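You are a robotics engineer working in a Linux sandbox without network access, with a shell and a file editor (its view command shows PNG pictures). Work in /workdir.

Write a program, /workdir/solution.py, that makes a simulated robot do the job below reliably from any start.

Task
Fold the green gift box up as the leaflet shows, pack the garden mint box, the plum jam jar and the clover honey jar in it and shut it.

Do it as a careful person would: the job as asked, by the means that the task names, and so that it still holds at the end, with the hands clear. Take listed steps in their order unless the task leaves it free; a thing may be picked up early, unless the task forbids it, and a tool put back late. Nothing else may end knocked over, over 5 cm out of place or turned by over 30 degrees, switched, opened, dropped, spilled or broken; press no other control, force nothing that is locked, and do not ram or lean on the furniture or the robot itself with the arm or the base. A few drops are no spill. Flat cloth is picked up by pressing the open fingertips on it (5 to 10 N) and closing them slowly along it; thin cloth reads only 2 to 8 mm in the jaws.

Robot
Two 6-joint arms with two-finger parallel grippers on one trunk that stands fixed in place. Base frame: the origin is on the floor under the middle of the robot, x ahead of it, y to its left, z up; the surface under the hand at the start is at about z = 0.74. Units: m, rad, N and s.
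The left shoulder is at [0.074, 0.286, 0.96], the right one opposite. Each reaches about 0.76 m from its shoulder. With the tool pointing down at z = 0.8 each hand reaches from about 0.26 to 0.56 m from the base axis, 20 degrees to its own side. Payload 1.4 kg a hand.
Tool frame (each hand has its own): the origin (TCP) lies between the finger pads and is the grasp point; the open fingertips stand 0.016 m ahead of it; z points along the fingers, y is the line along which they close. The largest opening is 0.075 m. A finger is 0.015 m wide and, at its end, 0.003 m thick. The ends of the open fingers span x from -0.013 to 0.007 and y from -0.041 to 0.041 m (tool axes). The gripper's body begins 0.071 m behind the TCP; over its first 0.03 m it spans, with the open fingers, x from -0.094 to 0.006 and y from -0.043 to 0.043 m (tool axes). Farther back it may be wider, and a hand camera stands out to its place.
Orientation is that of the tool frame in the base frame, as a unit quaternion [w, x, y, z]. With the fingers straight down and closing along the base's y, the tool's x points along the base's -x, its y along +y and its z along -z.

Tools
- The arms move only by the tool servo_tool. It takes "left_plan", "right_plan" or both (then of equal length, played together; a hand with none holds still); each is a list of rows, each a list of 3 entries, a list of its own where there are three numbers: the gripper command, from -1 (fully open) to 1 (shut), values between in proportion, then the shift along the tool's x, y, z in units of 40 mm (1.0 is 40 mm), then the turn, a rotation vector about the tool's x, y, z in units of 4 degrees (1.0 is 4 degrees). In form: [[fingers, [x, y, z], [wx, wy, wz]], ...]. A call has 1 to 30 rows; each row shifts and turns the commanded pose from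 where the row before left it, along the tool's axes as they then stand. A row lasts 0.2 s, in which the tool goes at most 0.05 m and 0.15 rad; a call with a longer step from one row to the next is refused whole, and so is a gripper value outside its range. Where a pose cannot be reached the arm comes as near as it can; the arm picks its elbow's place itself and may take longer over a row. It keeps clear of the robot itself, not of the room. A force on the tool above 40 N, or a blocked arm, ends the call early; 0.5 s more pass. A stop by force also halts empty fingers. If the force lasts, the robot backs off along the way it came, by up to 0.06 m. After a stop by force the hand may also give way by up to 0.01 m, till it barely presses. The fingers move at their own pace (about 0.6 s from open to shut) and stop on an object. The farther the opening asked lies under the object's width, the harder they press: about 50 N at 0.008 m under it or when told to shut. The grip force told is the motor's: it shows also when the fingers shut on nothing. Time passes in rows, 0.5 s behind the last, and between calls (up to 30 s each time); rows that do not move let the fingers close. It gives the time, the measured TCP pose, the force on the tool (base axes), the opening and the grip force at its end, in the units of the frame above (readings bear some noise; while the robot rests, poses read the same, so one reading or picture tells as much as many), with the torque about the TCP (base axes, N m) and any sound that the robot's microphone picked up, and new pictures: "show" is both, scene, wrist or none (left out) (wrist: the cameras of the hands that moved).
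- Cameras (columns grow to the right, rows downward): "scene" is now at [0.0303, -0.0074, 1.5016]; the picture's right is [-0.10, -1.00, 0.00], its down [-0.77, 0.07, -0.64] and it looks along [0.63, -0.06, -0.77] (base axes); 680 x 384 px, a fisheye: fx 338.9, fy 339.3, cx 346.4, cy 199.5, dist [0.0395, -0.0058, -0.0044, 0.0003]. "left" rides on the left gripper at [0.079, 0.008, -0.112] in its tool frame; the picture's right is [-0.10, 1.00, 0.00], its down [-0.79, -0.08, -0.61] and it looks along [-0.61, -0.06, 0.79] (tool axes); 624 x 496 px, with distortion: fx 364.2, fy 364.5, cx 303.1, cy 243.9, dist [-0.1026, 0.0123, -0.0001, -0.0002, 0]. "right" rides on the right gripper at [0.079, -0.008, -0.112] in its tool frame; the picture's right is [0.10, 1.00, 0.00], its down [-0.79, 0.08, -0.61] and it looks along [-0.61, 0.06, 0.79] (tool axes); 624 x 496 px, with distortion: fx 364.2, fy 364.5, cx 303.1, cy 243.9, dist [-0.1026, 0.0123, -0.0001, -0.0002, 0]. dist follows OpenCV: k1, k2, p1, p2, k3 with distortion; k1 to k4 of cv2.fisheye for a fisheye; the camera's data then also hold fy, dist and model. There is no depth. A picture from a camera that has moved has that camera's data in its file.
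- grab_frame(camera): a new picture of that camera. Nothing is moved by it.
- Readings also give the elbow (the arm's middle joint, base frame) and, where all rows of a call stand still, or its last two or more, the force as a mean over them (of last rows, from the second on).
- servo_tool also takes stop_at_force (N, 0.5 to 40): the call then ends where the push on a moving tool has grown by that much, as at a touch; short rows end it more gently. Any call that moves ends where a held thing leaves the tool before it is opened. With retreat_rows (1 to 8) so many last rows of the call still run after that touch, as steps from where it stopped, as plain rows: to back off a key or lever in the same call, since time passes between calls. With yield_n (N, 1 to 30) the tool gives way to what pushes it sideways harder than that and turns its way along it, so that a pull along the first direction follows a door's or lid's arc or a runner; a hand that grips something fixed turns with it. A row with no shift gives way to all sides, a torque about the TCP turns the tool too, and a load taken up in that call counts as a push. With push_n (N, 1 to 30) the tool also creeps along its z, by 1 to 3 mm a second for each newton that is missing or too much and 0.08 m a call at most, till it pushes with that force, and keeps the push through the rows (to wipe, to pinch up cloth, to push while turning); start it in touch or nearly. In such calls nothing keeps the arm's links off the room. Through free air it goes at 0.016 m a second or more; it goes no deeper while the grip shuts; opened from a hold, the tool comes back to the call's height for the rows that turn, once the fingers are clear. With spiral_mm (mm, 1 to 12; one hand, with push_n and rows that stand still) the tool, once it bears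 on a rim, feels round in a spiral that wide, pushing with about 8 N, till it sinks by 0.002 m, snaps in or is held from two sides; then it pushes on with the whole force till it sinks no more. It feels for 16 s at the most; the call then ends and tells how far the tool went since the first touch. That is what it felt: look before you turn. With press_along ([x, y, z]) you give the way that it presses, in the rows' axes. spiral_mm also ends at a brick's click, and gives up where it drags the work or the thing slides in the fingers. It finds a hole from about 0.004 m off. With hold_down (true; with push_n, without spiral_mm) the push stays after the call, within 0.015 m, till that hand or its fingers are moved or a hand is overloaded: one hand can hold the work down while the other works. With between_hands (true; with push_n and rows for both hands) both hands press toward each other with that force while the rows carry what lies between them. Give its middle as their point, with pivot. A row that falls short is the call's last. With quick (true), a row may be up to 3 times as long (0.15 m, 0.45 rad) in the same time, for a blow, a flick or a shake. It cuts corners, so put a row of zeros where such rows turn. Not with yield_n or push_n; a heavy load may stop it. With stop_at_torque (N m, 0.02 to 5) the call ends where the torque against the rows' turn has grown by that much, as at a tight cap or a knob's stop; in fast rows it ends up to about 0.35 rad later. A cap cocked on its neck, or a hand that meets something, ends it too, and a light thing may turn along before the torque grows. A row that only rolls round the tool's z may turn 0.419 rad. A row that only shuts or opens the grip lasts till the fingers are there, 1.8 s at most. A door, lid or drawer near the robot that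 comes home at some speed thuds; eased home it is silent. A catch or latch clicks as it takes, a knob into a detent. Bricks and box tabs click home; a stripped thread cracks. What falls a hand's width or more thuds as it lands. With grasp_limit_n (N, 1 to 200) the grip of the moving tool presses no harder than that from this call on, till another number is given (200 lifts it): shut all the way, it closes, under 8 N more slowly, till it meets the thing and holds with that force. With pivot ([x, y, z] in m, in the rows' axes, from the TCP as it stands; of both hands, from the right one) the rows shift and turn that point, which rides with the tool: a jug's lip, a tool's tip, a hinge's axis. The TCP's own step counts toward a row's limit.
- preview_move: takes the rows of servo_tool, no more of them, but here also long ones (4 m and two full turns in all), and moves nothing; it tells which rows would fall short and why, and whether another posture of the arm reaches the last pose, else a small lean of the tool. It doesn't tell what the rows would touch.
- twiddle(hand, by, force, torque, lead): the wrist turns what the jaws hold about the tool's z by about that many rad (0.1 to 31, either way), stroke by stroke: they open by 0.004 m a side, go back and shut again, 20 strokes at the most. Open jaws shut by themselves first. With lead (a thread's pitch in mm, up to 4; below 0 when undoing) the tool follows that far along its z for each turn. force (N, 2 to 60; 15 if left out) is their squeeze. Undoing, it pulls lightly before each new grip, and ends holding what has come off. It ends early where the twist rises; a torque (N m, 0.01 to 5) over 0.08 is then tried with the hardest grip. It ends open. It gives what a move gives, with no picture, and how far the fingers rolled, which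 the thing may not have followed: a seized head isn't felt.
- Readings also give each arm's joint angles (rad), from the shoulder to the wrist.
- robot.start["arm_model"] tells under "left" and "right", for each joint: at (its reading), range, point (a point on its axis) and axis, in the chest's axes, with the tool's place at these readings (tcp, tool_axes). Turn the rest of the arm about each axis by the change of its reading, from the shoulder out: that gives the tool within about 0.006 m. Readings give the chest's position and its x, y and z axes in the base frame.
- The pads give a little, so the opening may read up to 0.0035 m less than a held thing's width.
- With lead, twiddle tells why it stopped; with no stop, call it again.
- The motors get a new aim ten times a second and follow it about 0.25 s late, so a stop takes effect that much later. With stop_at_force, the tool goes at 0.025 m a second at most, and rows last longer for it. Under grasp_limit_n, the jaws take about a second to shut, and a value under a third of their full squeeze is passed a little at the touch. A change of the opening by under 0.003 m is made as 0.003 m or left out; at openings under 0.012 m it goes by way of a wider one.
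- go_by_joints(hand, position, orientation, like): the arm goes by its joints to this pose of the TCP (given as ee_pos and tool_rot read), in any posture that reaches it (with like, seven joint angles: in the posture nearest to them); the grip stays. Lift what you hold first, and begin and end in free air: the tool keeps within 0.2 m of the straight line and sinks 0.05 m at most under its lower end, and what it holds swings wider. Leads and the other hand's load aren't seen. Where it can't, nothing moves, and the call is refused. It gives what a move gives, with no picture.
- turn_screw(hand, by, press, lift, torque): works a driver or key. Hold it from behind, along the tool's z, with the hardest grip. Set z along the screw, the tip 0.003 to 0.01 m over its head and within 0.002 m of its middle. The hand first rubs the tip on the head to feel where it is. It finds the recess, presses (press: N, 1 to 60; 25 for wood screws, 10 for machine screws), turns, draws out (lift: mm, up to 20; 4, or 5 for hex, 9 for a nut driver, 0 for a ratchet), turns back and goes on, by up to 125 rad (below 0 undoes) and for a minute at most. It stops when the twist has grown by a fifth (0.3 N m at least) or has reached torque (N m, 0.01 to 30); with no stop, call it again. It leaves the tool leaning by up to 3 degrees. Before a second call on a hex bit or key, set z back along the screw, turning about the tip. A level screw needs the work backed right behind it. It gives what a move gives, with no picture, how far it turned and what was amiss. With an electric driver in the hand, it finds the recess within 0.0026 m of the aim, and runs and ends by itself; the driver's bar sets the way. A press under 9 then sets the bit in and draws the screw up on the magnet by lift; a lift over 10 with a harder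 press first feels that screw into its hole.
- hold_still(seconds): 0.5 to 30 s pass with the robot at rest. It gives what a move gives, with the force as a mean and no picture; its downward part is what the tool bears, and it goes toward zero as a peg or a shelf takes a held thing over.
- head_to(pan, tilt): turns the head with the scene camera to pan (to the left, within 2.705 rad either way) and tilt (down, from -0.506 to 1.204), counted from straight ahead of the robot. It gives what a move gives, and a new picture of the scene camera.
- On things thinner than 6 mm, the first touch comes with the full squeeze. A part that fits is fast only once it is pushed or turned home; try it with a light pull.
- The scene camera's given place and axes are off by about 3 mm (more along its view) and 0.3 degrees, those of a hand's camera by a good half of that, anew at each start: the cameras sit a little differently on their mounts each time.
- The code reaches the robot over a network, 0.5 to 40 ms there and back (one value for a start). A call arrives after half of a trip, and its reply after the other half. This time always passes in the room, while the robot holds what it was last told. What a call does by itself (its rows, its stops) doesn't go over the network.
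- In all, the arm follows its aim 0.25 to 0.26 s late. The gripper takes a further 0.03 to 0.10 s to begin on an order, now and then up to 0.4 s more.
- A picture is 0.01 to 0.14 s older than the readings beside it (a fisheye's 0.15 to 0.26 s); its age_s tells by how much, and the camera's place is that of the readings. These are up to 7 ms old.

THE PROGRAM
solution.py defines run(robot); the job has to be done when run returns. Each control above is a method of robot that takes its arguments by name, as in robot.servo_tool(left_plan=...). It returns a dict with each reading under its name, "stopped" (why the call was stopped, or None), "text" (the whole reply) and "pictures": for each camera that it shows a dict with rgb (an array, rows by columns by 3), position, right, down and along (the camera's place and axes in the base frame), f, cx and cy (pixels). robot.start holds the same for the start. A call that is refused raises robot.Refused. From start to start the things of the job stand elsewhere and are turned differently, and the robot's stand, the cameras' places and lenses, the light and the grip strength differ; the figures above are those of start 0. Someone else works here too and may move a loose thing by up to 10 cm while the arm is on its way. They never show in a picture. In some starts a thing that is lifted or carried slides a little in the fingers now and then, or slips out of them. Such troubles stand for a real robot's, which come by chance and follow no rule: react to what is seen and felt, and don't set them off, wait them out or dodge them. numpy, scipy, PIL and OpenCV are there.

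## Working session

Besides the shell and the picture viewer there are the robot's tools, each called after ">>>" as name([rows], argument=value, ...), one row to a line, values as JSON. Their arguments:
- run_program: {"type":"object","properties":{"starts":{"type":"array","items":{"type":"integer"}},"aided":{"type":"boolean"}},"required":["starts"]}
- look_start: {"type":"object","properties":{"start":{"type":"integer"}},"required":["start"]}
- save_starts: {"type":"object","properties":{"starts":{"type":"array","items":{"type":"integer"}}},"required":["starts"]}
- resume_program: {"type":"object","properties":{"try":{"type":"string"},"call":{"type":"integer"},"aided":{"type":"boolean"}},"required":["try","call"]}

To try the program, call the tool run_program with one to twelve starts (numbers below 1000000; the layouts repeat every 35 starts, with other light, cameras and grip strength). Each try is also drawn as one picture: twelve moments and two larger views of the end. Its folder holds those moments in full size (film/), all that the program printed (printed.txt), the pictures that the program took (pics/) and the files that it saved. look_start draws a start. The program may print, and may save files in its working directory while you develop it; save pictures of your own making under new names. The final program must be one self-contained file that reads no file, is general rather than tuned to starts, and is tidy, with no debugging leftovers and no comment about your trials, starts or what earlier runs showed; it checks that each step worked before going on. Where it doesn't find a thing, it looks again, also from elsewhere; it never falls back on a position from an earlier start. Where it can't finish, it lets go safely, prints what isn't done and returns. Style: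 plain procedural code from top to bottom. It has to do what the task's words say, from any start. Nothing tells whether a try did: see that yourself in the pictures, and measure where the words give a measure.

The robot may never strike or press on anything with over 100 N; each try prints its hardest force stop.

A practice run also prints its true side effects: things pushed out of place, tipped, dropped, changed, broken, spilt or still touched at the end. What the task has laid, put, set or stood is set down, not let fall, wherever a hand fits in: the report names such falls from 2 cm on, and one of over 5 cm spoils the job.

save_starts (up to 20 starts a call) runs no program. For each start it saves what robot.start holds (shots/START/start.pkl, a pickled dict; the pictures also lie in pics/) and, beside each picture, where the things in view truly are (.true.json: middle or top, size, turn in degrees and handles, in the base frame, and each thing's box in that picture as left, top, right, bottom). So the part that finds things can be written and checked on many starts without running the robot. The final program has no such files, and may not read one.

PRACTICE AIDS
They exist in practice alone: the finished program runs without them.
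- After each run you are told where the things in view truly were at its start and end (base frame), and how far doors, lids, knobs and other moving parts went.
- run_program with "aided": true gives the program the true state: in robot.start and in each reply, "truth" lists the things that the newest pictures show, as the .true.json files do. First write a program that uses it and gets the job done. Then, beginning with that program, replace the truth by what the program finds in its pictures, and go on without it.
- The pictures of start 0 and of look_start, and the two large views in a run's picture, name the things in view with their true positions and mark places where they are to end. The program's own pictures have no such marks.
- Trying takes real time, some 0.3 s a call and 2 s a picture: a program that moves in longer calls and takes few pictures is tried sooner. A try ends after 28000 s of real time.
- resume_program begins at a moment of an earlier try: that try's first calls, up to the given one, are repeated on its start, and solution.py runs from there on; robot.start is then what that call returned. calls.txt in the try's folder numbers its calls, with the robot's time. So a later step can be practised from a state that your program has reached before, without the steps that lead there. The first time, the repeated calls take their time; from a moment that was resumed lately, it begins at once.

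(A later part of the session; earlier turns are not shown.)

View /workdir/runs/116_start239/film.png

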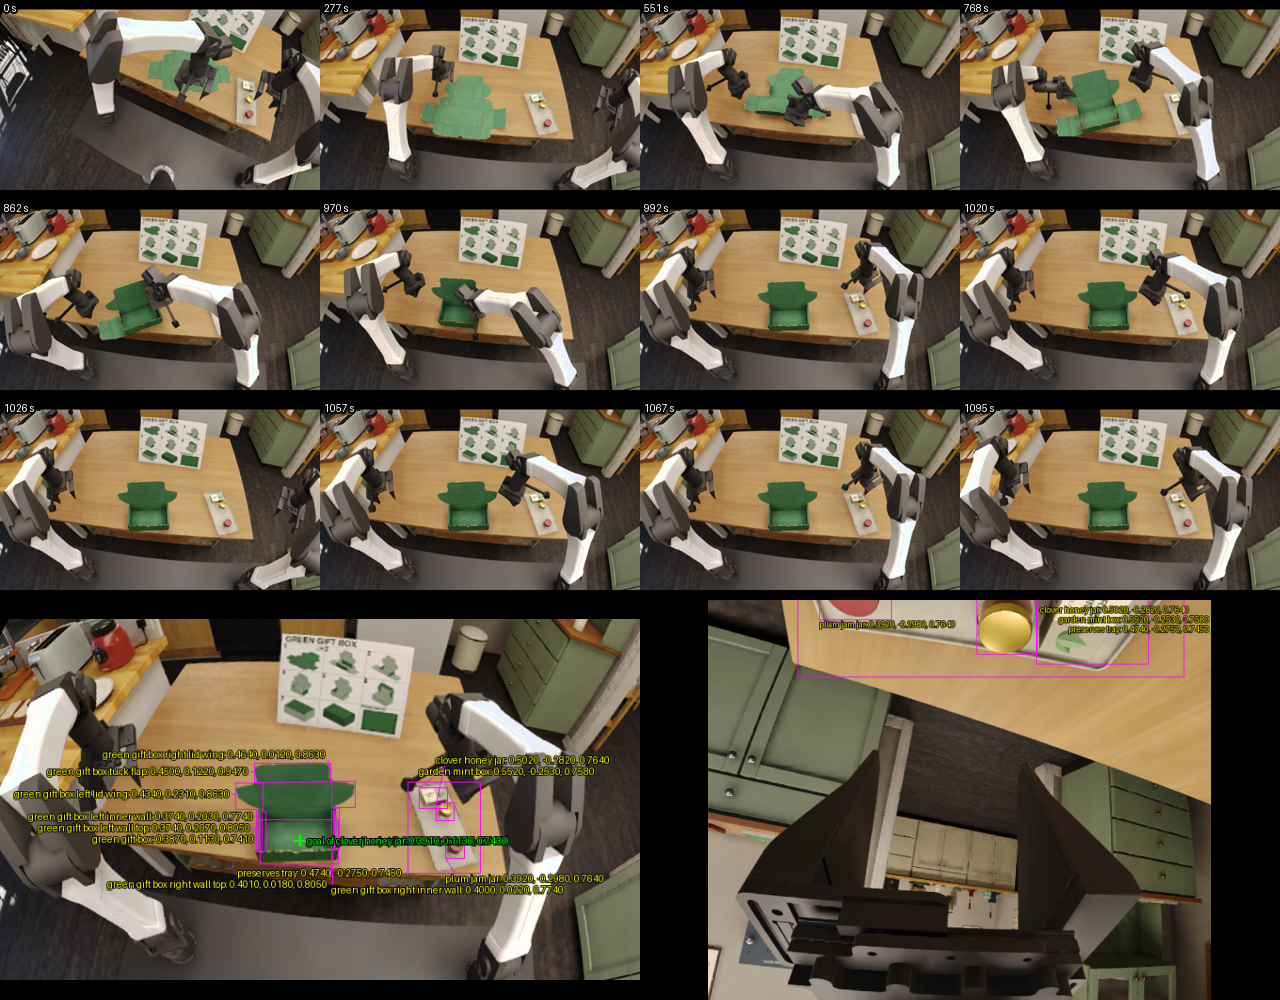

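```bash
cd /workdir/dev && cat ps; ls ../runs/116_start239/pics | grep png | tail -45 | tr '\n' ' '; echo; cat arm.py
```

```text
#!/bin/bash
# ps RUN lo hi : list pictures ; ps RUN - n n n : sheet of these pictures
if [ "$2" != "-" ]; then ls ../runs/$1/pics | grep png | sort -n | sed 's/_scene.png/s/;s/_right.png/r/;s/_left.png/l/' | awk -v a=$2 -v b=$3 '$1+0>=a && $1+0<=b' | tr '\n' ' '; echo; exit; fi
python3 - "$@" <<'P'
import sys,glob,cv2,numpy as np,os
ims=[]; W=int(os.environ.get('SZ',480)); n=int(os.environ.get('N',3))
for k in sys.argv[3:]:
    f=glob.glob('/workdir/runs/%s/pics/%03d_*.png'%(sys.argv[1],int(k)))[0]; im=cv2.imread(f)
    im=im[40:358,160:560] if 'scene' in f else im[::-1,::-1]
    im=cv2.resize(im,(W,int(W*.795)),interpolation=cv2.INTER_CUBIC); cv2.putText(im,f.split('/')[-1][:-4],(4,16),0,0.55,(0,255,255),1); ims.append(im)
while len(ims)%n and len(ims)>n: ims.append(ims[0]*0)
cv2.imwrite('/workdir/dev/t.jpg',np.vstack([np.hstack(ims[i:i+n]) for i in range(0,len(ims),n)]))
P
725_scene.png 726_left.png 740_scene.png 741_left.png 749_scene.png 754_scene.png 791_scene.png 798_scene.png 806_scene.png 809_scene.png 811_scene.png 812_scene.png 814_right.png 815_scene.png 818_scene.png 820_scene.png 821_scene.png 823_right.png 829_right.png 839_scene.png 840_right.png 841_scene.png 844_scene.png 846_scene.png 847_scene.png 849_right.png 850_scene.png 853_scene.png 855_scene.png 856_scene.png 858_right.png 864_right.png 874_scene.png 875_right.png 876_scene.png 879_scene.png 881_scene.png 882_scene.png 884_right.png 885_scene.png 888_scene.png 890_scene.png 891_scene.png 893_right.png 899_right.png 
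import itertools
import re
import numpy as np
import cv2
from scipy.spatial.transform import Rotation

# ---------------------------------------------------------------- geometry

def turn(axis, degrees):
    return Rotation.from_rotvec(np.radians(degrees) * np.array(axis, float)).as_matrix()
def from_vector(v):
    return cv2.Rodrigues(np.asarray(v, float))[0]
def to_vector(R):
    return Rotation.from_matrix(R).as_rotvec()
def rx(a):
    return np.array([[1, 0, 0], [0, np.cos(a), -np.sin(a)], [0, np.sin(a), np.cos(a)]])
def ry(a):
    return np.array([[np.cos(a), 0, np.sin(a)], [0, 1, 0], [-np.sin(a), 0, np.cos(a)]])
def rz(a):
    return np.array([[np.cos(a), -np.sin(a), 0], [np.sin(a), np.cos(a), 0], [0, 0, 1]])
def cos(degrees):
    return np.cos(np.radians(degrees))
def sin(degrees):
    return np.sin(np.radians(degrees))
def vec(*v):
    return np.array(v, float)

# ---------------------------------------------------------------- arms
SIDE = {'left': 1, 'right': -1}
Q_LOW = vec(-2.58, -1.535, 0.035, -1.535, -1.535, -2.059)
Q_HIGH = vec(2.58, 2.059, 3.054, 1.535, 1.535, 2.059)
STIFFNESS = vec(80, 80, 80, 20, 10, 10)  # of the joints, N m / rad
FLANGE = vec(0.044, 0, 0.1663)  # from the wrist to the TCP
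TIP = vec(0, 0, 0.016)  # from the TCP to the fingertips
CORNERS = ((7, 41, 0), (-94, 43, -76), (95, 18, -120), (95, 18, -150), (-74, 20, -215), (-14, 20, -215))
HULL = np.array([(x, y * s, z) for x, y, z in CORNERS for s in (1, -1)]) / 1000  # hand and camera, from the fingertips
TABLE = 0.74
UP, NONE = vec(0, 0, 1), vec(0, 0, 0)
S = {}  # the state of the arms and of the job

def shoulder(h):
    return vec(0.06, 0.3 * SIDE[h], 0.96)
def frames(h, q):
    """a point and the axis of each joint, and the tool's axes"""
    R = rz(q[0])
    points, axes = [shoulder(h)], [R[:, 2]]
    p = points[0] + R @ [0.02, 0, 0]
    for j, link in ((1, [0, 0, 0.264]), (2, [-0.06, 0, 0.245]), (3, [0, 0, 0.074])):
        points.append(p)
        axes.append(R[:, 1])
        R = R @ ry(q[j])
        p = p + R @ link
    R = R @ rx(q[4])
    return np.array(points + [p, p]), np.array(axes + [R[:, 0], R[:, 2]]), R @ rz(q[5])
def fk(h, q):
    """the TCP's place and axes at these joint angles"""
    points, _, R = frames(h, q)
    return points[5] + R @ FLANGE, R
def ik(h, p, R):
    """the joint angles for this pose of the TCP, and how far they stay within the arm's limits"""
    w = p - R @ FLANGE - shoulder(h)
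    q1 = np.arctan2(w[1], w[0])
    M = rz(-q1) @ R
    phi = np.arctan2(M[0, 2], M[2, 2]) % (2 * np.pi)
    r, z = np.hypot(w[0], w[1]) - 0.02 - 0.074 * np.sin(phi), w[2] - 0.074 * np.cos(phi)
    a, b = 0.264, np.hypot(0.06, 0.245)
    c = (r * r + z * z - a * a - b * b) / (2 * a * b)
    e = np.arccos(np.clip(c, -1, 1))
    q2 = np.arctan2(r, z) - np.arctan2(b * np.sin(e), a + b * np.cos(e))
    q3 = e + np.arctan2(0.06, 0.245)
    q = vec(q1, q2, q3, phi - q2 - q3, np.arcsin(np.clip(-M[1, 2], -1, 1)), np.arctan2(M[1, 0], M[1, 1]))
    return q, min(np.min(q - Q_LOW), np.min(Q_HIGH - q), (1 - c) * 2)
def gravity(h, q):
    """the torque of the arm's weight at each joint"""
    P, A, R = frames(h, q)
    centres = np.array([(P[1] + P[2]) / 2, (P[2] + P[3]) / 2, (P[3] + P[5]) / 2, P[5], P[5] + R @ [0.005, 0, 0.09]])
    weights = vec(1.47, 0.98, 0.47, 0.4, 0.55) * 9.81
    torque = np.zeros(6)
    for j in range(1, 6):
        d = weights[j - 1:] @ (centres[j - 1:] - P[j])
        torque[j] = d[0] * A[j, 1] - d[1] * A[j, 0]
    return torque
def joint_error(h, q):
    """how far the joints truly stand from their readings, by offset, sag and play"""
    offset, sag, play = KNOWN[SLOT[h]][12:].reshape(3, 6)
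    g = gravity(h, q)
    return offset + sag * g + play * np.tanh(g / 0.1)
def true_pose(h, q):
    """where the TCP truly is at these readings"""
    shift, twist = KNOWN[SLOT[h]][6:12].reshape(2, 3)
    p, R = fk(h, q + joint_error(h, q))
    Q = from_vector(twist)
    return Q @ (p - shoulder(h)) + shoulder(h) + shift, Q @ R
def reading_for(h, p, R):
    """the readings at which the TCP truly has this pose, and how far they stay within the limits"""
    shift, twist = KNOWN[SLOT[h]][6:12].reshape(2, 3)
    Q = from_vector(twist)
    q, margin = ik(h, Q.T @ (p - shoulder(h) - shift) + shoulder(h), Q.T @ R)
    q = q - joint_error(h, q)
    return q, min(margin + 0.03, np.min(q - Q_LOW), np.min(Q_HIGH - q))
def friction(h, q):
    """how far each joint trails its command, and how far it rests off it either way"""
    g = gravity(h, q)[1]
    dead, bias = vec(0.55, 0.6 + 0.18 * abs(g), 1.39, 0.43, 0.19, 0.16), vec(0, -0.04 * g, -0.19, 0, 0, 0)
    return dead / STIFFNESS, bias / STIFFNESS
def read(reply):
    """notes the joint angles, forces and openings of a reply, and counts the clicks heard"""
    for h in SIDE:
        a, s = reply[h + '_joint angles'], -SIDE[h]
        S[h]['q'] = vec(s * a[0], a[1], a[3], a[4], s * (a[5] - np.pi / 2), s * a[6])
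        S[h]['force'] = vec(*reply.get(h + '_mean force', reply[h + '_wrist_force']))
        S[h]['width'] = reply[h + '_width'] * 1000
        S[h]['grip'] = reply[h + '_gripper_force'] #DEV
    S['clicks'] += sum(line.count('click') for line in reply['text'].split('\n') if line.startswith('heard'))
    return reply
def check(condition, trouble):
    if not condition:
        raise RuntimeError(trouble)

# ---------------------------------------------------------------- poses in the box's frame (mm)
def box_frame():
    return vec(KNOWN[0], KNOWN[1], TABLE), rz(KNOWN[2])
def world(p):
    """from the box's frame (mm) to the base frame (m)"""
    origin, Q = box_frame()
    return origin + np.asarray(p, float) @ Q.T / 1000
def local(p):
    """from the base frame (m) to the box's frame (mm)"""
    origin, Q = box_frame()
    return (np.asarray(p) - origin) @ Q * 1000
def hand(camera, toward=0, lean=0):
    """fingers down, the camera toward one azimuth, then leaned over toward another"""
    return turn([-sin(toward), cos(toward), 0], lean) @ rz(np.radians(camera)) @ np.diag([1.0, -1, -1])
def pose(p, R, width=None, force=(0, 0, 0)):
    """a key pose that is given in the box's frame"""
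    Q = box_frame()[1]
    return world(p), Q @ R, width, Q @ vec(*force)
def tip(h):
    """the true place and axes of the fingertips"""
    p, R = true_pose(h, S[h]['q'])
    return p + R @ TIP, R
def target(h, p, R):
    """the readings that put the fingertips there"""
    q, margin = reading_for(h, p - R @ TIP, R)
    check(margin > -0.08, "a place is out of the %s arm's reach" % h)
    return np.clip(q, Q_LOW, Q_HIGH)
def margin_at(h, key):
    """how far this pose of the fingertips stays within the arm's limits"""
    p, R = key[0] - key[1] @ TIP, key[1]
    return min(reading_for(h, p, R)[1], ik(h, p, R)[1])
def ease(h, keys):
    """how far these poses keep the arm from its limits and from the trunk; 0.16 is far enough"""
    return min(min(margin_at(h, (p, R)), 0.1 + 4 * (np.min(p[0] + HULL @ R[0]) - 0.195), 0.1 + 4 * (p[0] - 0.24), 0.16) for p, R, *_ in keys)
def easiest(h, choices):
    return next((keys for keys in choices if ease(h, keys) >= 0.16), None) or max(choices, key=lambda keys: ease(h, keys))

def as_plan(h, rows):
    """rows of joint commands and openings, written as rows for servo_tool"""
    poses = [fk(h, q) for q in [S[h]['command'], *(q for q, _ in rows)]]
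    return [[float(np.clip(1 - width / 37.5, -1, 1)), (R.T @ (p2 - p) / 0.04).tolist(), (to_vector(R.T @ R2) / np.radians(4)).tolist()]
            for (p, R), (p2, R2), (_, width) in zip(poses, poses[1:], rows)]
def clear_of_trunk(h, rows):
    """shifts the rows that would meet the robot's own body a little outward"""
    for _ in range(6):
        poses = [fk(h, q) for q, _ in rows]
        if min(np.min(p[0] + HULL @ R[0]) for p, R in poses[:30]) > 0.235:
            break
        text = S['robot'].preview_move(**{h + '_plan': as_plan(h, rows[:30])})['text']
        if "robot's body" not in text:
            break
        short = [int(number) - 1 for number in re.search(r'short: rows? ([\d, ]+)', text).group(1).split(',')]
        shifted = [S[h]['command']] + [ik(h, p + [0.005 * (i in short), 0, 0], R)[0] for i, (p, R) in enumerate(poses)]
        rows = [row for a, b, (_, width) in zip(shifted, shifted[1:], rows) for row in steps(h, a, b, width)]
    return rows
def send(plans, again=True, **options):
    """plays the rows (joint command and opening) of one hand or both"""
    plans = {h: clear_of_trunk(h, rows) for h, rows in plans.items()}
    n = max(len(rows) for rows in plans.values())
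    plans = {h: rows + rows[-1:] * (n - len(rows)) for h, rows in plans.items()}
    last = {h: (S[h]['command'], S[h]['opening']) for h in SIDE}
    reply = read(S['robot'].servo_tool(**{h + '_plan': as_plan(h, rows[:30]) for h, rows in plans.items()}, **options))
    for h, rows in plans.items():
        S[h]['command'], S[h]['opening'] = rows[:30][-1]
    if reply['stopped']:
        for h in SIDE:
            S[h]['command'] = S[h]['q']
        check('left the tool' in reply['stopped'], 'a move was cut short')
        done = min(n - 1, int(re.search(r'row (\d+)', reply['stopped']).group(1)))
        rest = {h: plans[h][done:] if h in plans else [last[h]] for h in SIDE}
        send({h: steps(h, S[h]['q'], *rest[h][0]) + rest[h][1:] for h in SIDE})
    elif 'out of reach' in reply['text']:
        for h in plans:
            if h + ' hand out of reach' in reply['text']:
                S[h]['command'] = S[h]['q']
                read(S['robot'].go_by_joints(hand=h, position=reply[h + '_ee_pos'], orientation=reply[h + '_tool_rot'], like=reply[h + '_joint angles']))
        check(again, 'a place is out of reach')
        send({h: steps(h, S[h]['command'], *rows[:30][-1]) + rows[min(n, 30) - 1:] for h, rows in plans.items()}, False, **options)
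    elif n > 30:
        send({h: rows[30:] for h, rows in plans.items()}, **options)
def steps(h, q0, q1, width, pace=1):
    """rows that take the command from q0 to q1, none longer than a row may be"""
    n = 1
    while True:
        qs = [q0 + (q1 - q0) * i / n for i in range(n + 1)]
        ps = [fk(h, q) for q in qs]
        over = max(max(np.linalg.norm(a[0] - b[0]) / 0.047, np.linalg.norm(to_vector(a[1].T @ b[1])) / 0.143) for a, b in zip(ps, ps[1:])) / pace
        if over <= 1:
            return [(q, width) for q in qs[1:]]
        n = int(np.ceil(n * over))
def command_for(h, point, force):
    """the joint command that holds the present target against friction and gives this push"""
    arm = S[h]
    P, A, R = frames(h, arm['target'])
    point = point + R @ arm.get('contact', np.zeros(3))
    dead, bias = friction(h, arm['target'])
    lead = arm['way'] * dead + bias + arm['trim']
    return np.clip(arm['target'] + lead + np.cross(A, point - P) @ force / STIFFNESS, Q_LOW, Q_HIGH)
def row_counts(h, keys, speed):
    """how many rows the way to each key pose takes at this speed (mm/s)"""
    counts = []
    for a, b in zip([S[h]['aim'], *keys], keys):
        turned = np.linalg.norm(to_vector(a[1].T @ b[1]))
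        counts.append(int(np.ceil(max(1, np.linalg.norm(b[0] - a[0]) * 5000 / speed, turned / min(0.11, speed / 800), np.linalg.norm(b[3] - a[3]) / 5))))
    return counts
def plan(h, keys, counts, speed):
    """the rows that take the fingertips straight from one key pose to the next"""
    arm = S[h]
    p0, R0, w0, F0 = arm['aim']
    command, at, rows = arm['command'], arm['q'].copy(), []
    for (p, R, w, F), n in zip(keys, counts):
        w = w0 if w is None else w
        v = to_vector(R0.T @ R)
        for t in np.arange(1, n + 1) / n:
            point, force = p0 + (p - p0) * t, F0 + (F - F0) * t
            q = target(h, point, R0 @ from_vector(v * t))
            if force.any():
                arm['way'], at = np.tanh((q - arm['target']) / 0.004), q
                arm['trim'] = arm['trim'] * 0.8
            elif np.abs(q - arm['target']).max() > 1e-4:
                moves = np.abs(q - at) > 0.002
                way = np.where(moves, np.sign(q - at), arm['way'])
                arm['trim'] = np.where(way == arm['way'], arm['trim'] * 0.9, 0)
                arm['way'], at = way, np.where(moves, q, at)
            arm['target'] = q
            new = command_for(h, point, force)
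            rows += steps(h, command, new, w if w == 0 else w0 + (w - w0) * t, 1 if speed > 30 else 0.3)
            command = new
        p0, R0, w0, F0 = p, R, w, F
    arm['aim'] = p0, R0, w0, F0
    return rows
def move(h, keys, speed=120, rest=1, **options):
    """takes the fingertips through these key poses, and then stands still for so many rows"""
    rows = plan(h, keys, row_counts(h, keys, speed), speed)
    send({h: rows + rows[-1:] * rest}, **options)
def move_both(left, right, speed=120, rest=1, **options):
    """both hands move, and pass their poses together"""
    counts = np.maximum(row_counts('left', left, speed), row_counts('right', right, speed))
    plans = {'left': plan('left', left, counts, speed), 'right': plan('right', right, counts, speed)}
    send({h: rows + rows[-1:] * rest for h, rows in plans.items()}, **options)
def travel(h, key):
    """goes to a key pose through free air, straight in the joints"""
    arm = S[h]
    p, R, w, F = key
    w = arm['opening'] if w is None else w
    q = target(h, p, R)
    arm.update(aim=(p, R, w, F), target=q, way=np.sign(q - arm['q']), trim=np.zeros(6))
    rows = steps(h, arm['command'], command_for(h, p, F), w)
    send({h: rows + rows[-1:]})
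def settle(h, within=1.5, tries=3):
    """corrects the command till the fingertips are within so many mm of their aim"""
    arm = S[h]
    for _ in range(tries):
        if np.linalg.norm(tip(h)[0] - arm['aim'][0]) * 1000 < within or np.linalg.norm(arm['force']) > 20:
            return
        error = arm['target'] - arm['q']
        way = np.where(np.abs(error) > 0.0015, np.sign(error), arm['way'])
        arm['trim'] = np.clip(np.where(way * arm['way'] > 0, arm['trim'] + error, 0), -0.06, 0.06)
        arm['way'] = way
        rows = steps(h, arm['command'], command_for(h, arm['aim'][0], arm['aim'][3]), arm['opening'])
        send({h: rows + rows[-1:]})
def bear(h, newtons):
    """a hand that is in touch presses down till its reading shows that force; gives the push that it took"""
    p, R, w, F = S[h]['aim']
    for _ in range(4):
        missing = newtons - S[h]['force'][2]
        if abs(missing) < 2.5:
            break
        F = F - [0, 0, np.clip(missing, -12, 14)]
        move(h, [(p, R, w, F)], speed=30, rest=2)
    return -F[2]
def ease_off(h):
    """the hand stays where it is and stops pushing"""
    S[h].update(aim=(*tip(h), S[h]['opening'], NONE), target=S[h]['q'], way=np.zeros(6), trim=np.zeros(6), contact=NONE)
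    move(h, [S[h]['aim']], rest=2)
    return S[h]['aim'][:2]
def wait(seconds):
    read(S['robot'].hold_still(seconds=seconds))
def begin(robot):
    """sets up the state, with each hand camera's place on its hand"""
    S.update(robot=robot, left={}, right={}, bent=set(), locked=set(), packed=set(), clicks=0)
    read(robot.start)
    for h in SIDE:
        picture, (w, *xyz) = robot.start['pictures'][h], robot.start[h + '_tool_rot']
        R = Rotation.from_quat([*xyz, w]).as_matrix()
        axes = np.c_[picture['right'], picture['down'], picture['along']]
        S[h]['eye'] = R.T @ (picture['position'] - vec(*robot.start[h + '_ee_pos'])), R.T @ axes
        S[h].update(command=S[h]['q'], target=S[h]['q'], opening=75, way=np.zeros(6), trim=np.zeros(6), aim=(*tip(h), 75, np.zeros(3)))
```

```bash
cd /workdir/dev && cat main.py; cat mk; cat fin; ls ../runs/116_start239; sed -n 760,808p ../runs/116_start239/calls.txt | tr '\n' ';'
```

```text
# ---------------------------------------------------------------- the job
STEPS = (('laying the blank out', lay_out),
         ('bending the flaps', bend_flaps),
         ('folding the back ears', fold_back_ears),
         ('raising the front wall', fold_front),
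         ('folding the front ears', fold_front_ears),
         ('raising the back wall and locking the right wall', fold_right_side),
         ('locking the left wall', fold_left_side),
         ('packing the gifts', pack_all),
         ('folding the wings', fold_wings),
         ('shutting the lid', close_lid),
         ('tidying up', tidy_up))
def run(robot):
    begin(robot)
    for done, (_, step) in enumerate(STEPS):
        try:
            step()
        except (RuntimeError, robot.Refused) as trouble:
            print('Stopped, as %s. Not done: %s.' % (trouble, ', '.join(words for words, _ in STEPS[done:])))
            for h in SIDE:
                try:
                    withdraw(h)
                except (RuntimeError, robot.Refused) as trouble:
                    print('The %s hand could not back off fully, as %s.' % (h, trouble))
            return
    print('The box is folded, packed and shut.')
#!/usr/bin/env python3
# mk LASTSTAGE [MARK RUN...]
import sys,os,glob,pickle,re
os.chdir('/workdir/dev')
src=''.join(open(f).read() for f in ['arm.py','vis.py','see.py','table.py','fold.py','items.py','lid.py','dbg.py','stages.py'] if os.path.exists(f))
src+='\nLAST=%r\n'%sys.argv[1]
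if len(sys.argv)>2:
    R={}
    for pat in sys.argv[3:]:
      for run in sorted(glob.glob('/workdir/runs/'+pat+'*')):
        m=re.findall(r'MARK %s (\d+)'%sys.argv[2],open(run+'/out.txt').read())
        if not m: continue
        n=int(m[-1])+int(open(run+'/calls.txt').read().strip().split('\n')[-1].split()[0])-pickle.load(open(run+'/log.pkl','rb'))[-1][0]
        R[sys.argv[2],run]=pickle.load(open(run+'/marks.pkl','rb'))[sys.argv[2]]
        print('resume',os.path.basename(run),n)
    src+='\nRESUME=%r\n'%R
open('/workdir/solution.py','w').write(src); compile(src,'s','exec')
#!/usr/bin/env python3
# builds the final solution.py: strips DEV lines, spaces and wraps
import ast,os,re,io,tokenize,textwrap
os.chdir('/workdir/dev'); W=120
src=''.join(open(f+'.py').read() for f in 'arm vis see table fold items lid main'.split())
lines=[l for l in src.split('\n') if '#DEV' not in l and l.strip()]
plain='\n'.join(lines)+'\n'
def wrap(line,stack):
    """splits one physical line; stack = columns of the brackets open before it"""
    def scan(line,stack):
        stack=list(stack); cands=[]; q=None
        for i,c in enumerate(line):
            if q: q=None if c==q else q
            elif c in '\'"': q=c
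            elif c=='#': break
            elif c in '([{': stack.append(i+1)
            elif c in ')]}': stack.pop()
            elif c==' ' and stack and line[:i].strip():
                w=line[i+1:].split(' ')[0]
                pen=0 if w=='for' else 1 if line[i-1]==',' and not re.search(r'for [\w, ()*]*$',re.sub(r'for .*? in ','',line[:i])) and not re.search(r'lambda[^:]*$',line[:i]) else 1.5 if w in('if','else','or','and') else 3 if w in('+','-','%') else None
                if pen is not None: cands.append((i,list(stack),pen))
        return cands,stack
    cands,after=scan(line,stack)
    if len(line)<=W: return [line],after,0
    best=None
    for i,st,pen in cands:
        if i>W or i<=st[-1]+3: continue
        rest,aft,cost=wrap(' '*st[-1]+line[i+1:],st)
        cost+=8+pen+3*len(st)+(W-i)/60+(2 if len(line)-i<12 else 0)
        if best is None or cost<best[2]: best=[line[:i]]+rest,aft,cost
    return best if best and best[2]<1000 else ([line],after,1000)
out=[]; stack=[]
for n,l in enumerate(lines):
    m=re.fullmatch(r'( +)"""(.*)"""',l)
    if m:
        t=m[2][0].upper()+m[2][1:]+'.'
        out+=textwrap.wrap('"""'+t+'"""',W,initial_indent=m[1],subsequent_indent=m[1]); continue
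    top=l[0]!=' '; prev=lines[n-1] if n else ''
    if l.startswith('# ----'): out+=['','']
    elif top and prev.startswith('# ----'): out+=['']
    elif top and (l.startswith('def ') or prev.startswith(' ') and infun): out+=['','']
    elif l.startswith('    def ') and not prev.startswith('def '): out+=['']
    elif n and nested and re.match(r'    \S',l) and not stack: out+=['']
    if top: infun=l.startswith('def '); nested=False
    elif re.match(r'    \S',l): nested=l.startswith('    def ')
    if stack: l=' '*stack[-1]+l.lstrip() if not prev.endswith('(') and not hang else l
    hang=stack and (prev.endswith('(') or hang)
    parts,stack,cost=wrap(l,stack); out+=parts
    if len(parts)>1 and os.environ.get("V"): print(" ⏎ ".join(p.strip() for p in parts))
text=open('head.txt').read()+'\n'.join(out).replace('import re\n','import re\n\n').replace('import numpy as np\nimport cv2','import cv2\nimport numpy as np')+'\n'
def bare(s):
    t=ast.parse(s)
    for n in ast.walk(t):
        if isinstance(n,(ast.FunctionDef,ast.Module)) and ast.get_docstring(n): n.body=n.body[1:]
    t.body=[n for n in t.body if not isinstance(n,ast.Import)]
    return ast.dump(t)
assert bare(text)==bare(plain) and 'truth' not in text and 'DEV' not in text
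open('/workdir/solution.py','w').write(text)
L=text.split('\n'); print(len(L),'lines')
for l in L:
    if len(l)>W: print(len(l),l.strip())
calls.txt
film
film.png
pics
printed.txt
solution.py
760 973.0 s servo_tool;761 973.9 s servo_tool;762 973.9 s preview_move;763 975.4 s servo_tool;764 975.4 s grab_frame;765 975.4 s preview_move;766 976.8 s servo_tool;767 978.1 s servo_tool;768 978.1 s preview_move;769 980.0 s servo_tool;770 980.0 s preview_move;771 983.1 s servo_tool;772 983.1 s grab_frame;773 983.2 s preview_move;774 985.9 s servo_tool;775 987.0 s head_to;776 988.0 s hold_still;777 988.0 s grab_frame;778 989.2 s head_to;779 992.0 s servo_tool;780 992.0 s grab_frame;781 992.2 s grab_frame;782 992.3 s preview_move;783 994.6 s servo_tool;784 995.7 s head_to;785 996.7 s hold_still;786 996.7 s grab_frame;787 997.9 s head_to;788 1000.2 s servo_tool;789 1000.2 s grab_frame;790 1001.6 s servo_tool;791 1002.7 s servo_tool;792 1003.6 s servo_tool;793 1004.5 s servo_tool;794 1005.6 s servo_tool;795 1005.6 s grab_frame;796 1007.6 s servo_tool;797 1007.6 s preview_move;798 1008.5 s servo_tool;799 1009.6 s servo_tool;800 1011.1 s servo_tool;801 1012.5 s servo_tool;802 1013.6 s servo_tool;803 1015.1 s servo_tool;804 1019.6 s servo_tool;805 1019.6 s grab_frame;806 1019.6 s grab_frame;807 1019.7 s grab_frame;808 1019.7 s preview_move;
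```

```bash
cd /workdir/dev && ./ps 116_start239 - 812 814 823 829 858 864 893 899 891
```

```text
(no output)
```

View /workdir/dev/t.jpg

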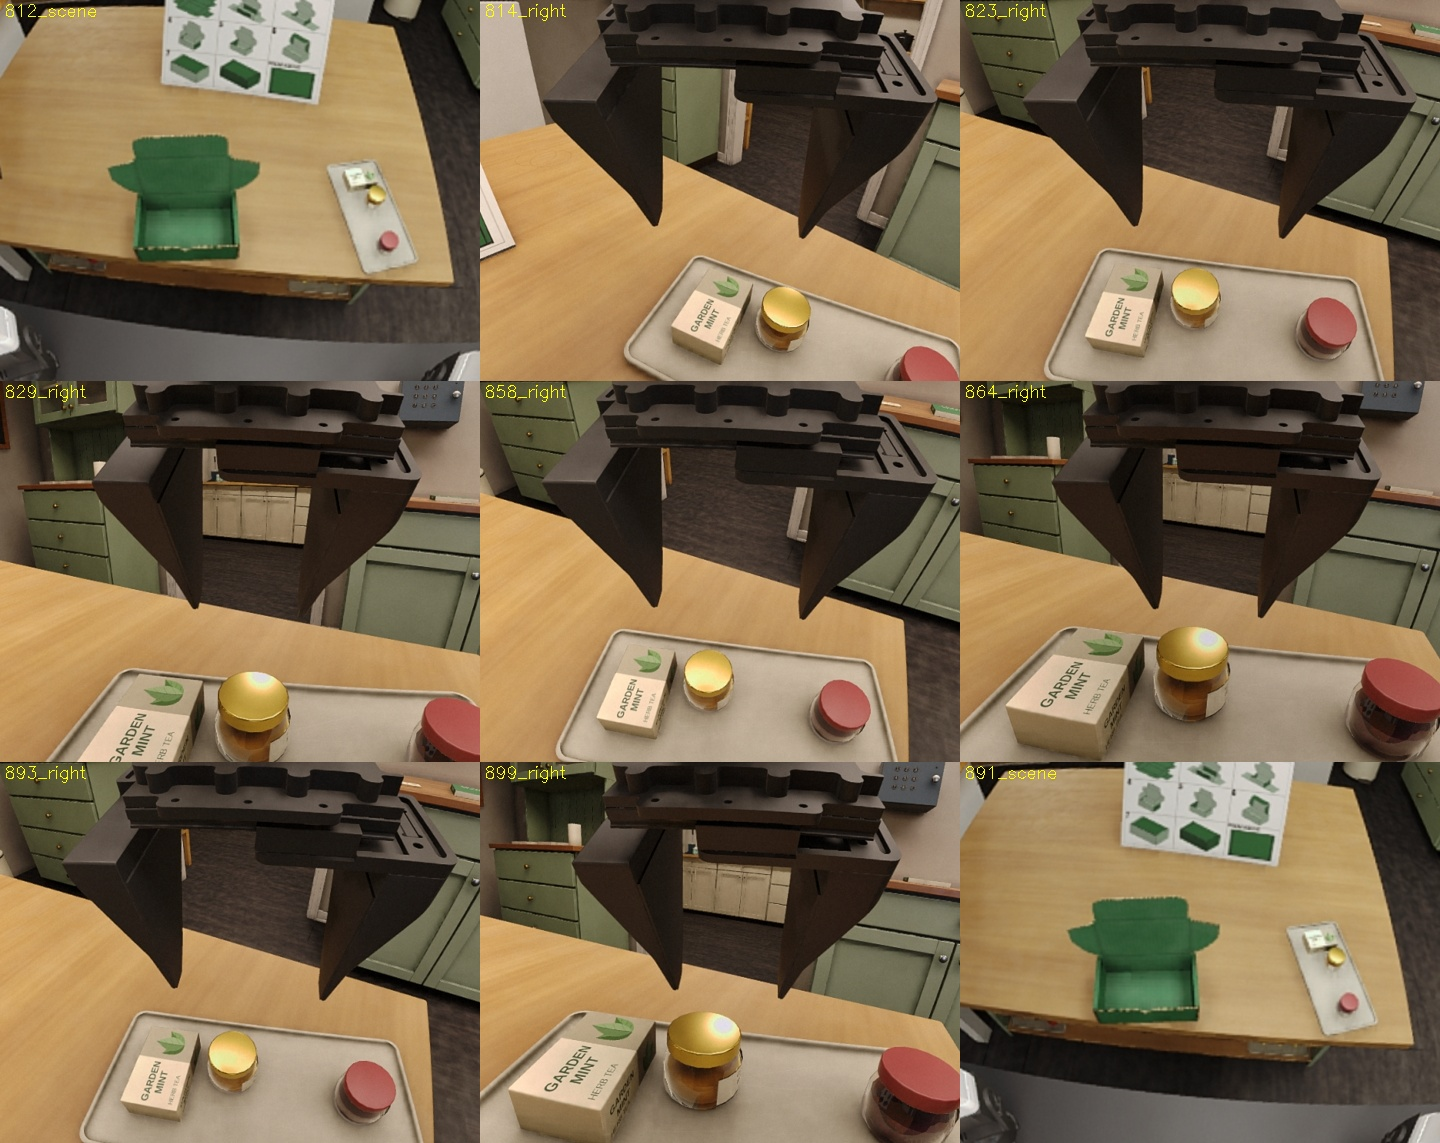

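```bash
cd /workdir/dev && cat seq.py; for r in 116_start220 116_start228 116_start239 116_start224; do echo == $r; python3 seq.py $r | cut -c1-2500; done; head -3 ../runs/116_start220/calls.txt; grep -v -E "^[0-9]+ [0-9.]+ s [a-z_]+$" ../runs/116_start220/calls.txt | head
```

```text
import sys,glob,re
for r in sys.argv[1:]:
    fs=sorted((int(f.split('/')[-1].split('_')[0]),f.split('_')[-1][0]) for f in glob.glob('/workdir/runs/%s/pics/*.png'%r))
    g=[]
    for n,c in fs:
        if c=='s' or not g: g.append([n,c])
        else: g[-1][1]+=c
    k=max(i for i,x in enumerate(g) if len(x[1])>8)
    print(r,' '.join((str(n) if len(c)>2 or i%6==0 else '')+c for i,(n,c) in enumerate(g[k+1:])))
== 116_start220
116_start220 195s sl sl sl sl sl 254sl sl sl sl sl sl 317sl sl sl sl sl sr 409slr sr 442slr sr sr sl 481sr sr sl s s sr 547sr s s sl s s 587sr sl s s s s 632sr sr s s s sl 712sr s s sl sl sl 782s s s s s s 849s sr sr s s s 885s s s sr sr s 920s s s s s sr 933sr s s s sr s 991s sl sl sl s sr 1038sr sr sr sr s 1090slr 1095sr sr sr sl sr sr 1182s
== 116_start228
116_start228 258s sl sl sl sl sl 309sl sl sl sl sl sl 368sl sl sl sl sr sr 460sr sl sr sr sl s 528s sr sr s s sl 567s s sr sl s s 619s s sr sr s s 659s sl sr s s s 727s sl sl sl s s 811s s s s s sr 834sr s s s s s 874s sr sr s s s 912s s s sr sr s 954s s sr s s sl 988sl sl s sr sr sr 1033sr sr s 1071slr sr sr 1097sr sl sr sr s
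== 116_start239
116_start239 226s sl sl sl sl sl 281sl sl sl sl sl sl 348sl sl sl sr sr sr 418sl sr 459slr sr sl sr 506sr sl s s sr sr 548s s sl s s sr 586sl s s s s sr 646sr s s s sl sr 707s s sl sl sl s 754s s s s s s 812sr s s s 821srr sr 841s s s sr s s 855s 856srr sr s s s 882sr s s s 891srr
== 116_start224
116_start224 219s sl sl sl sl sl 271sl sl sl sl sl sl 328sl sl sl sr sr sr 398sl sr sr sl s s 459sr sr s s sl s 494s sr sl s s s 543s sr sr s s s 612sl sr s s sl sl 650sl sl s s s s 728s s s sr sr s 768s s s s s sr 782sr s s s s s 818s sr sr s s s 867sr s s sl sl sl 913s sr sr sr sr sr 958s 970slr sr sr sr sl 1042sr
1 0.1 s preview_move
2 2.2 s servo_tool
3 2.2 s preview_move
```

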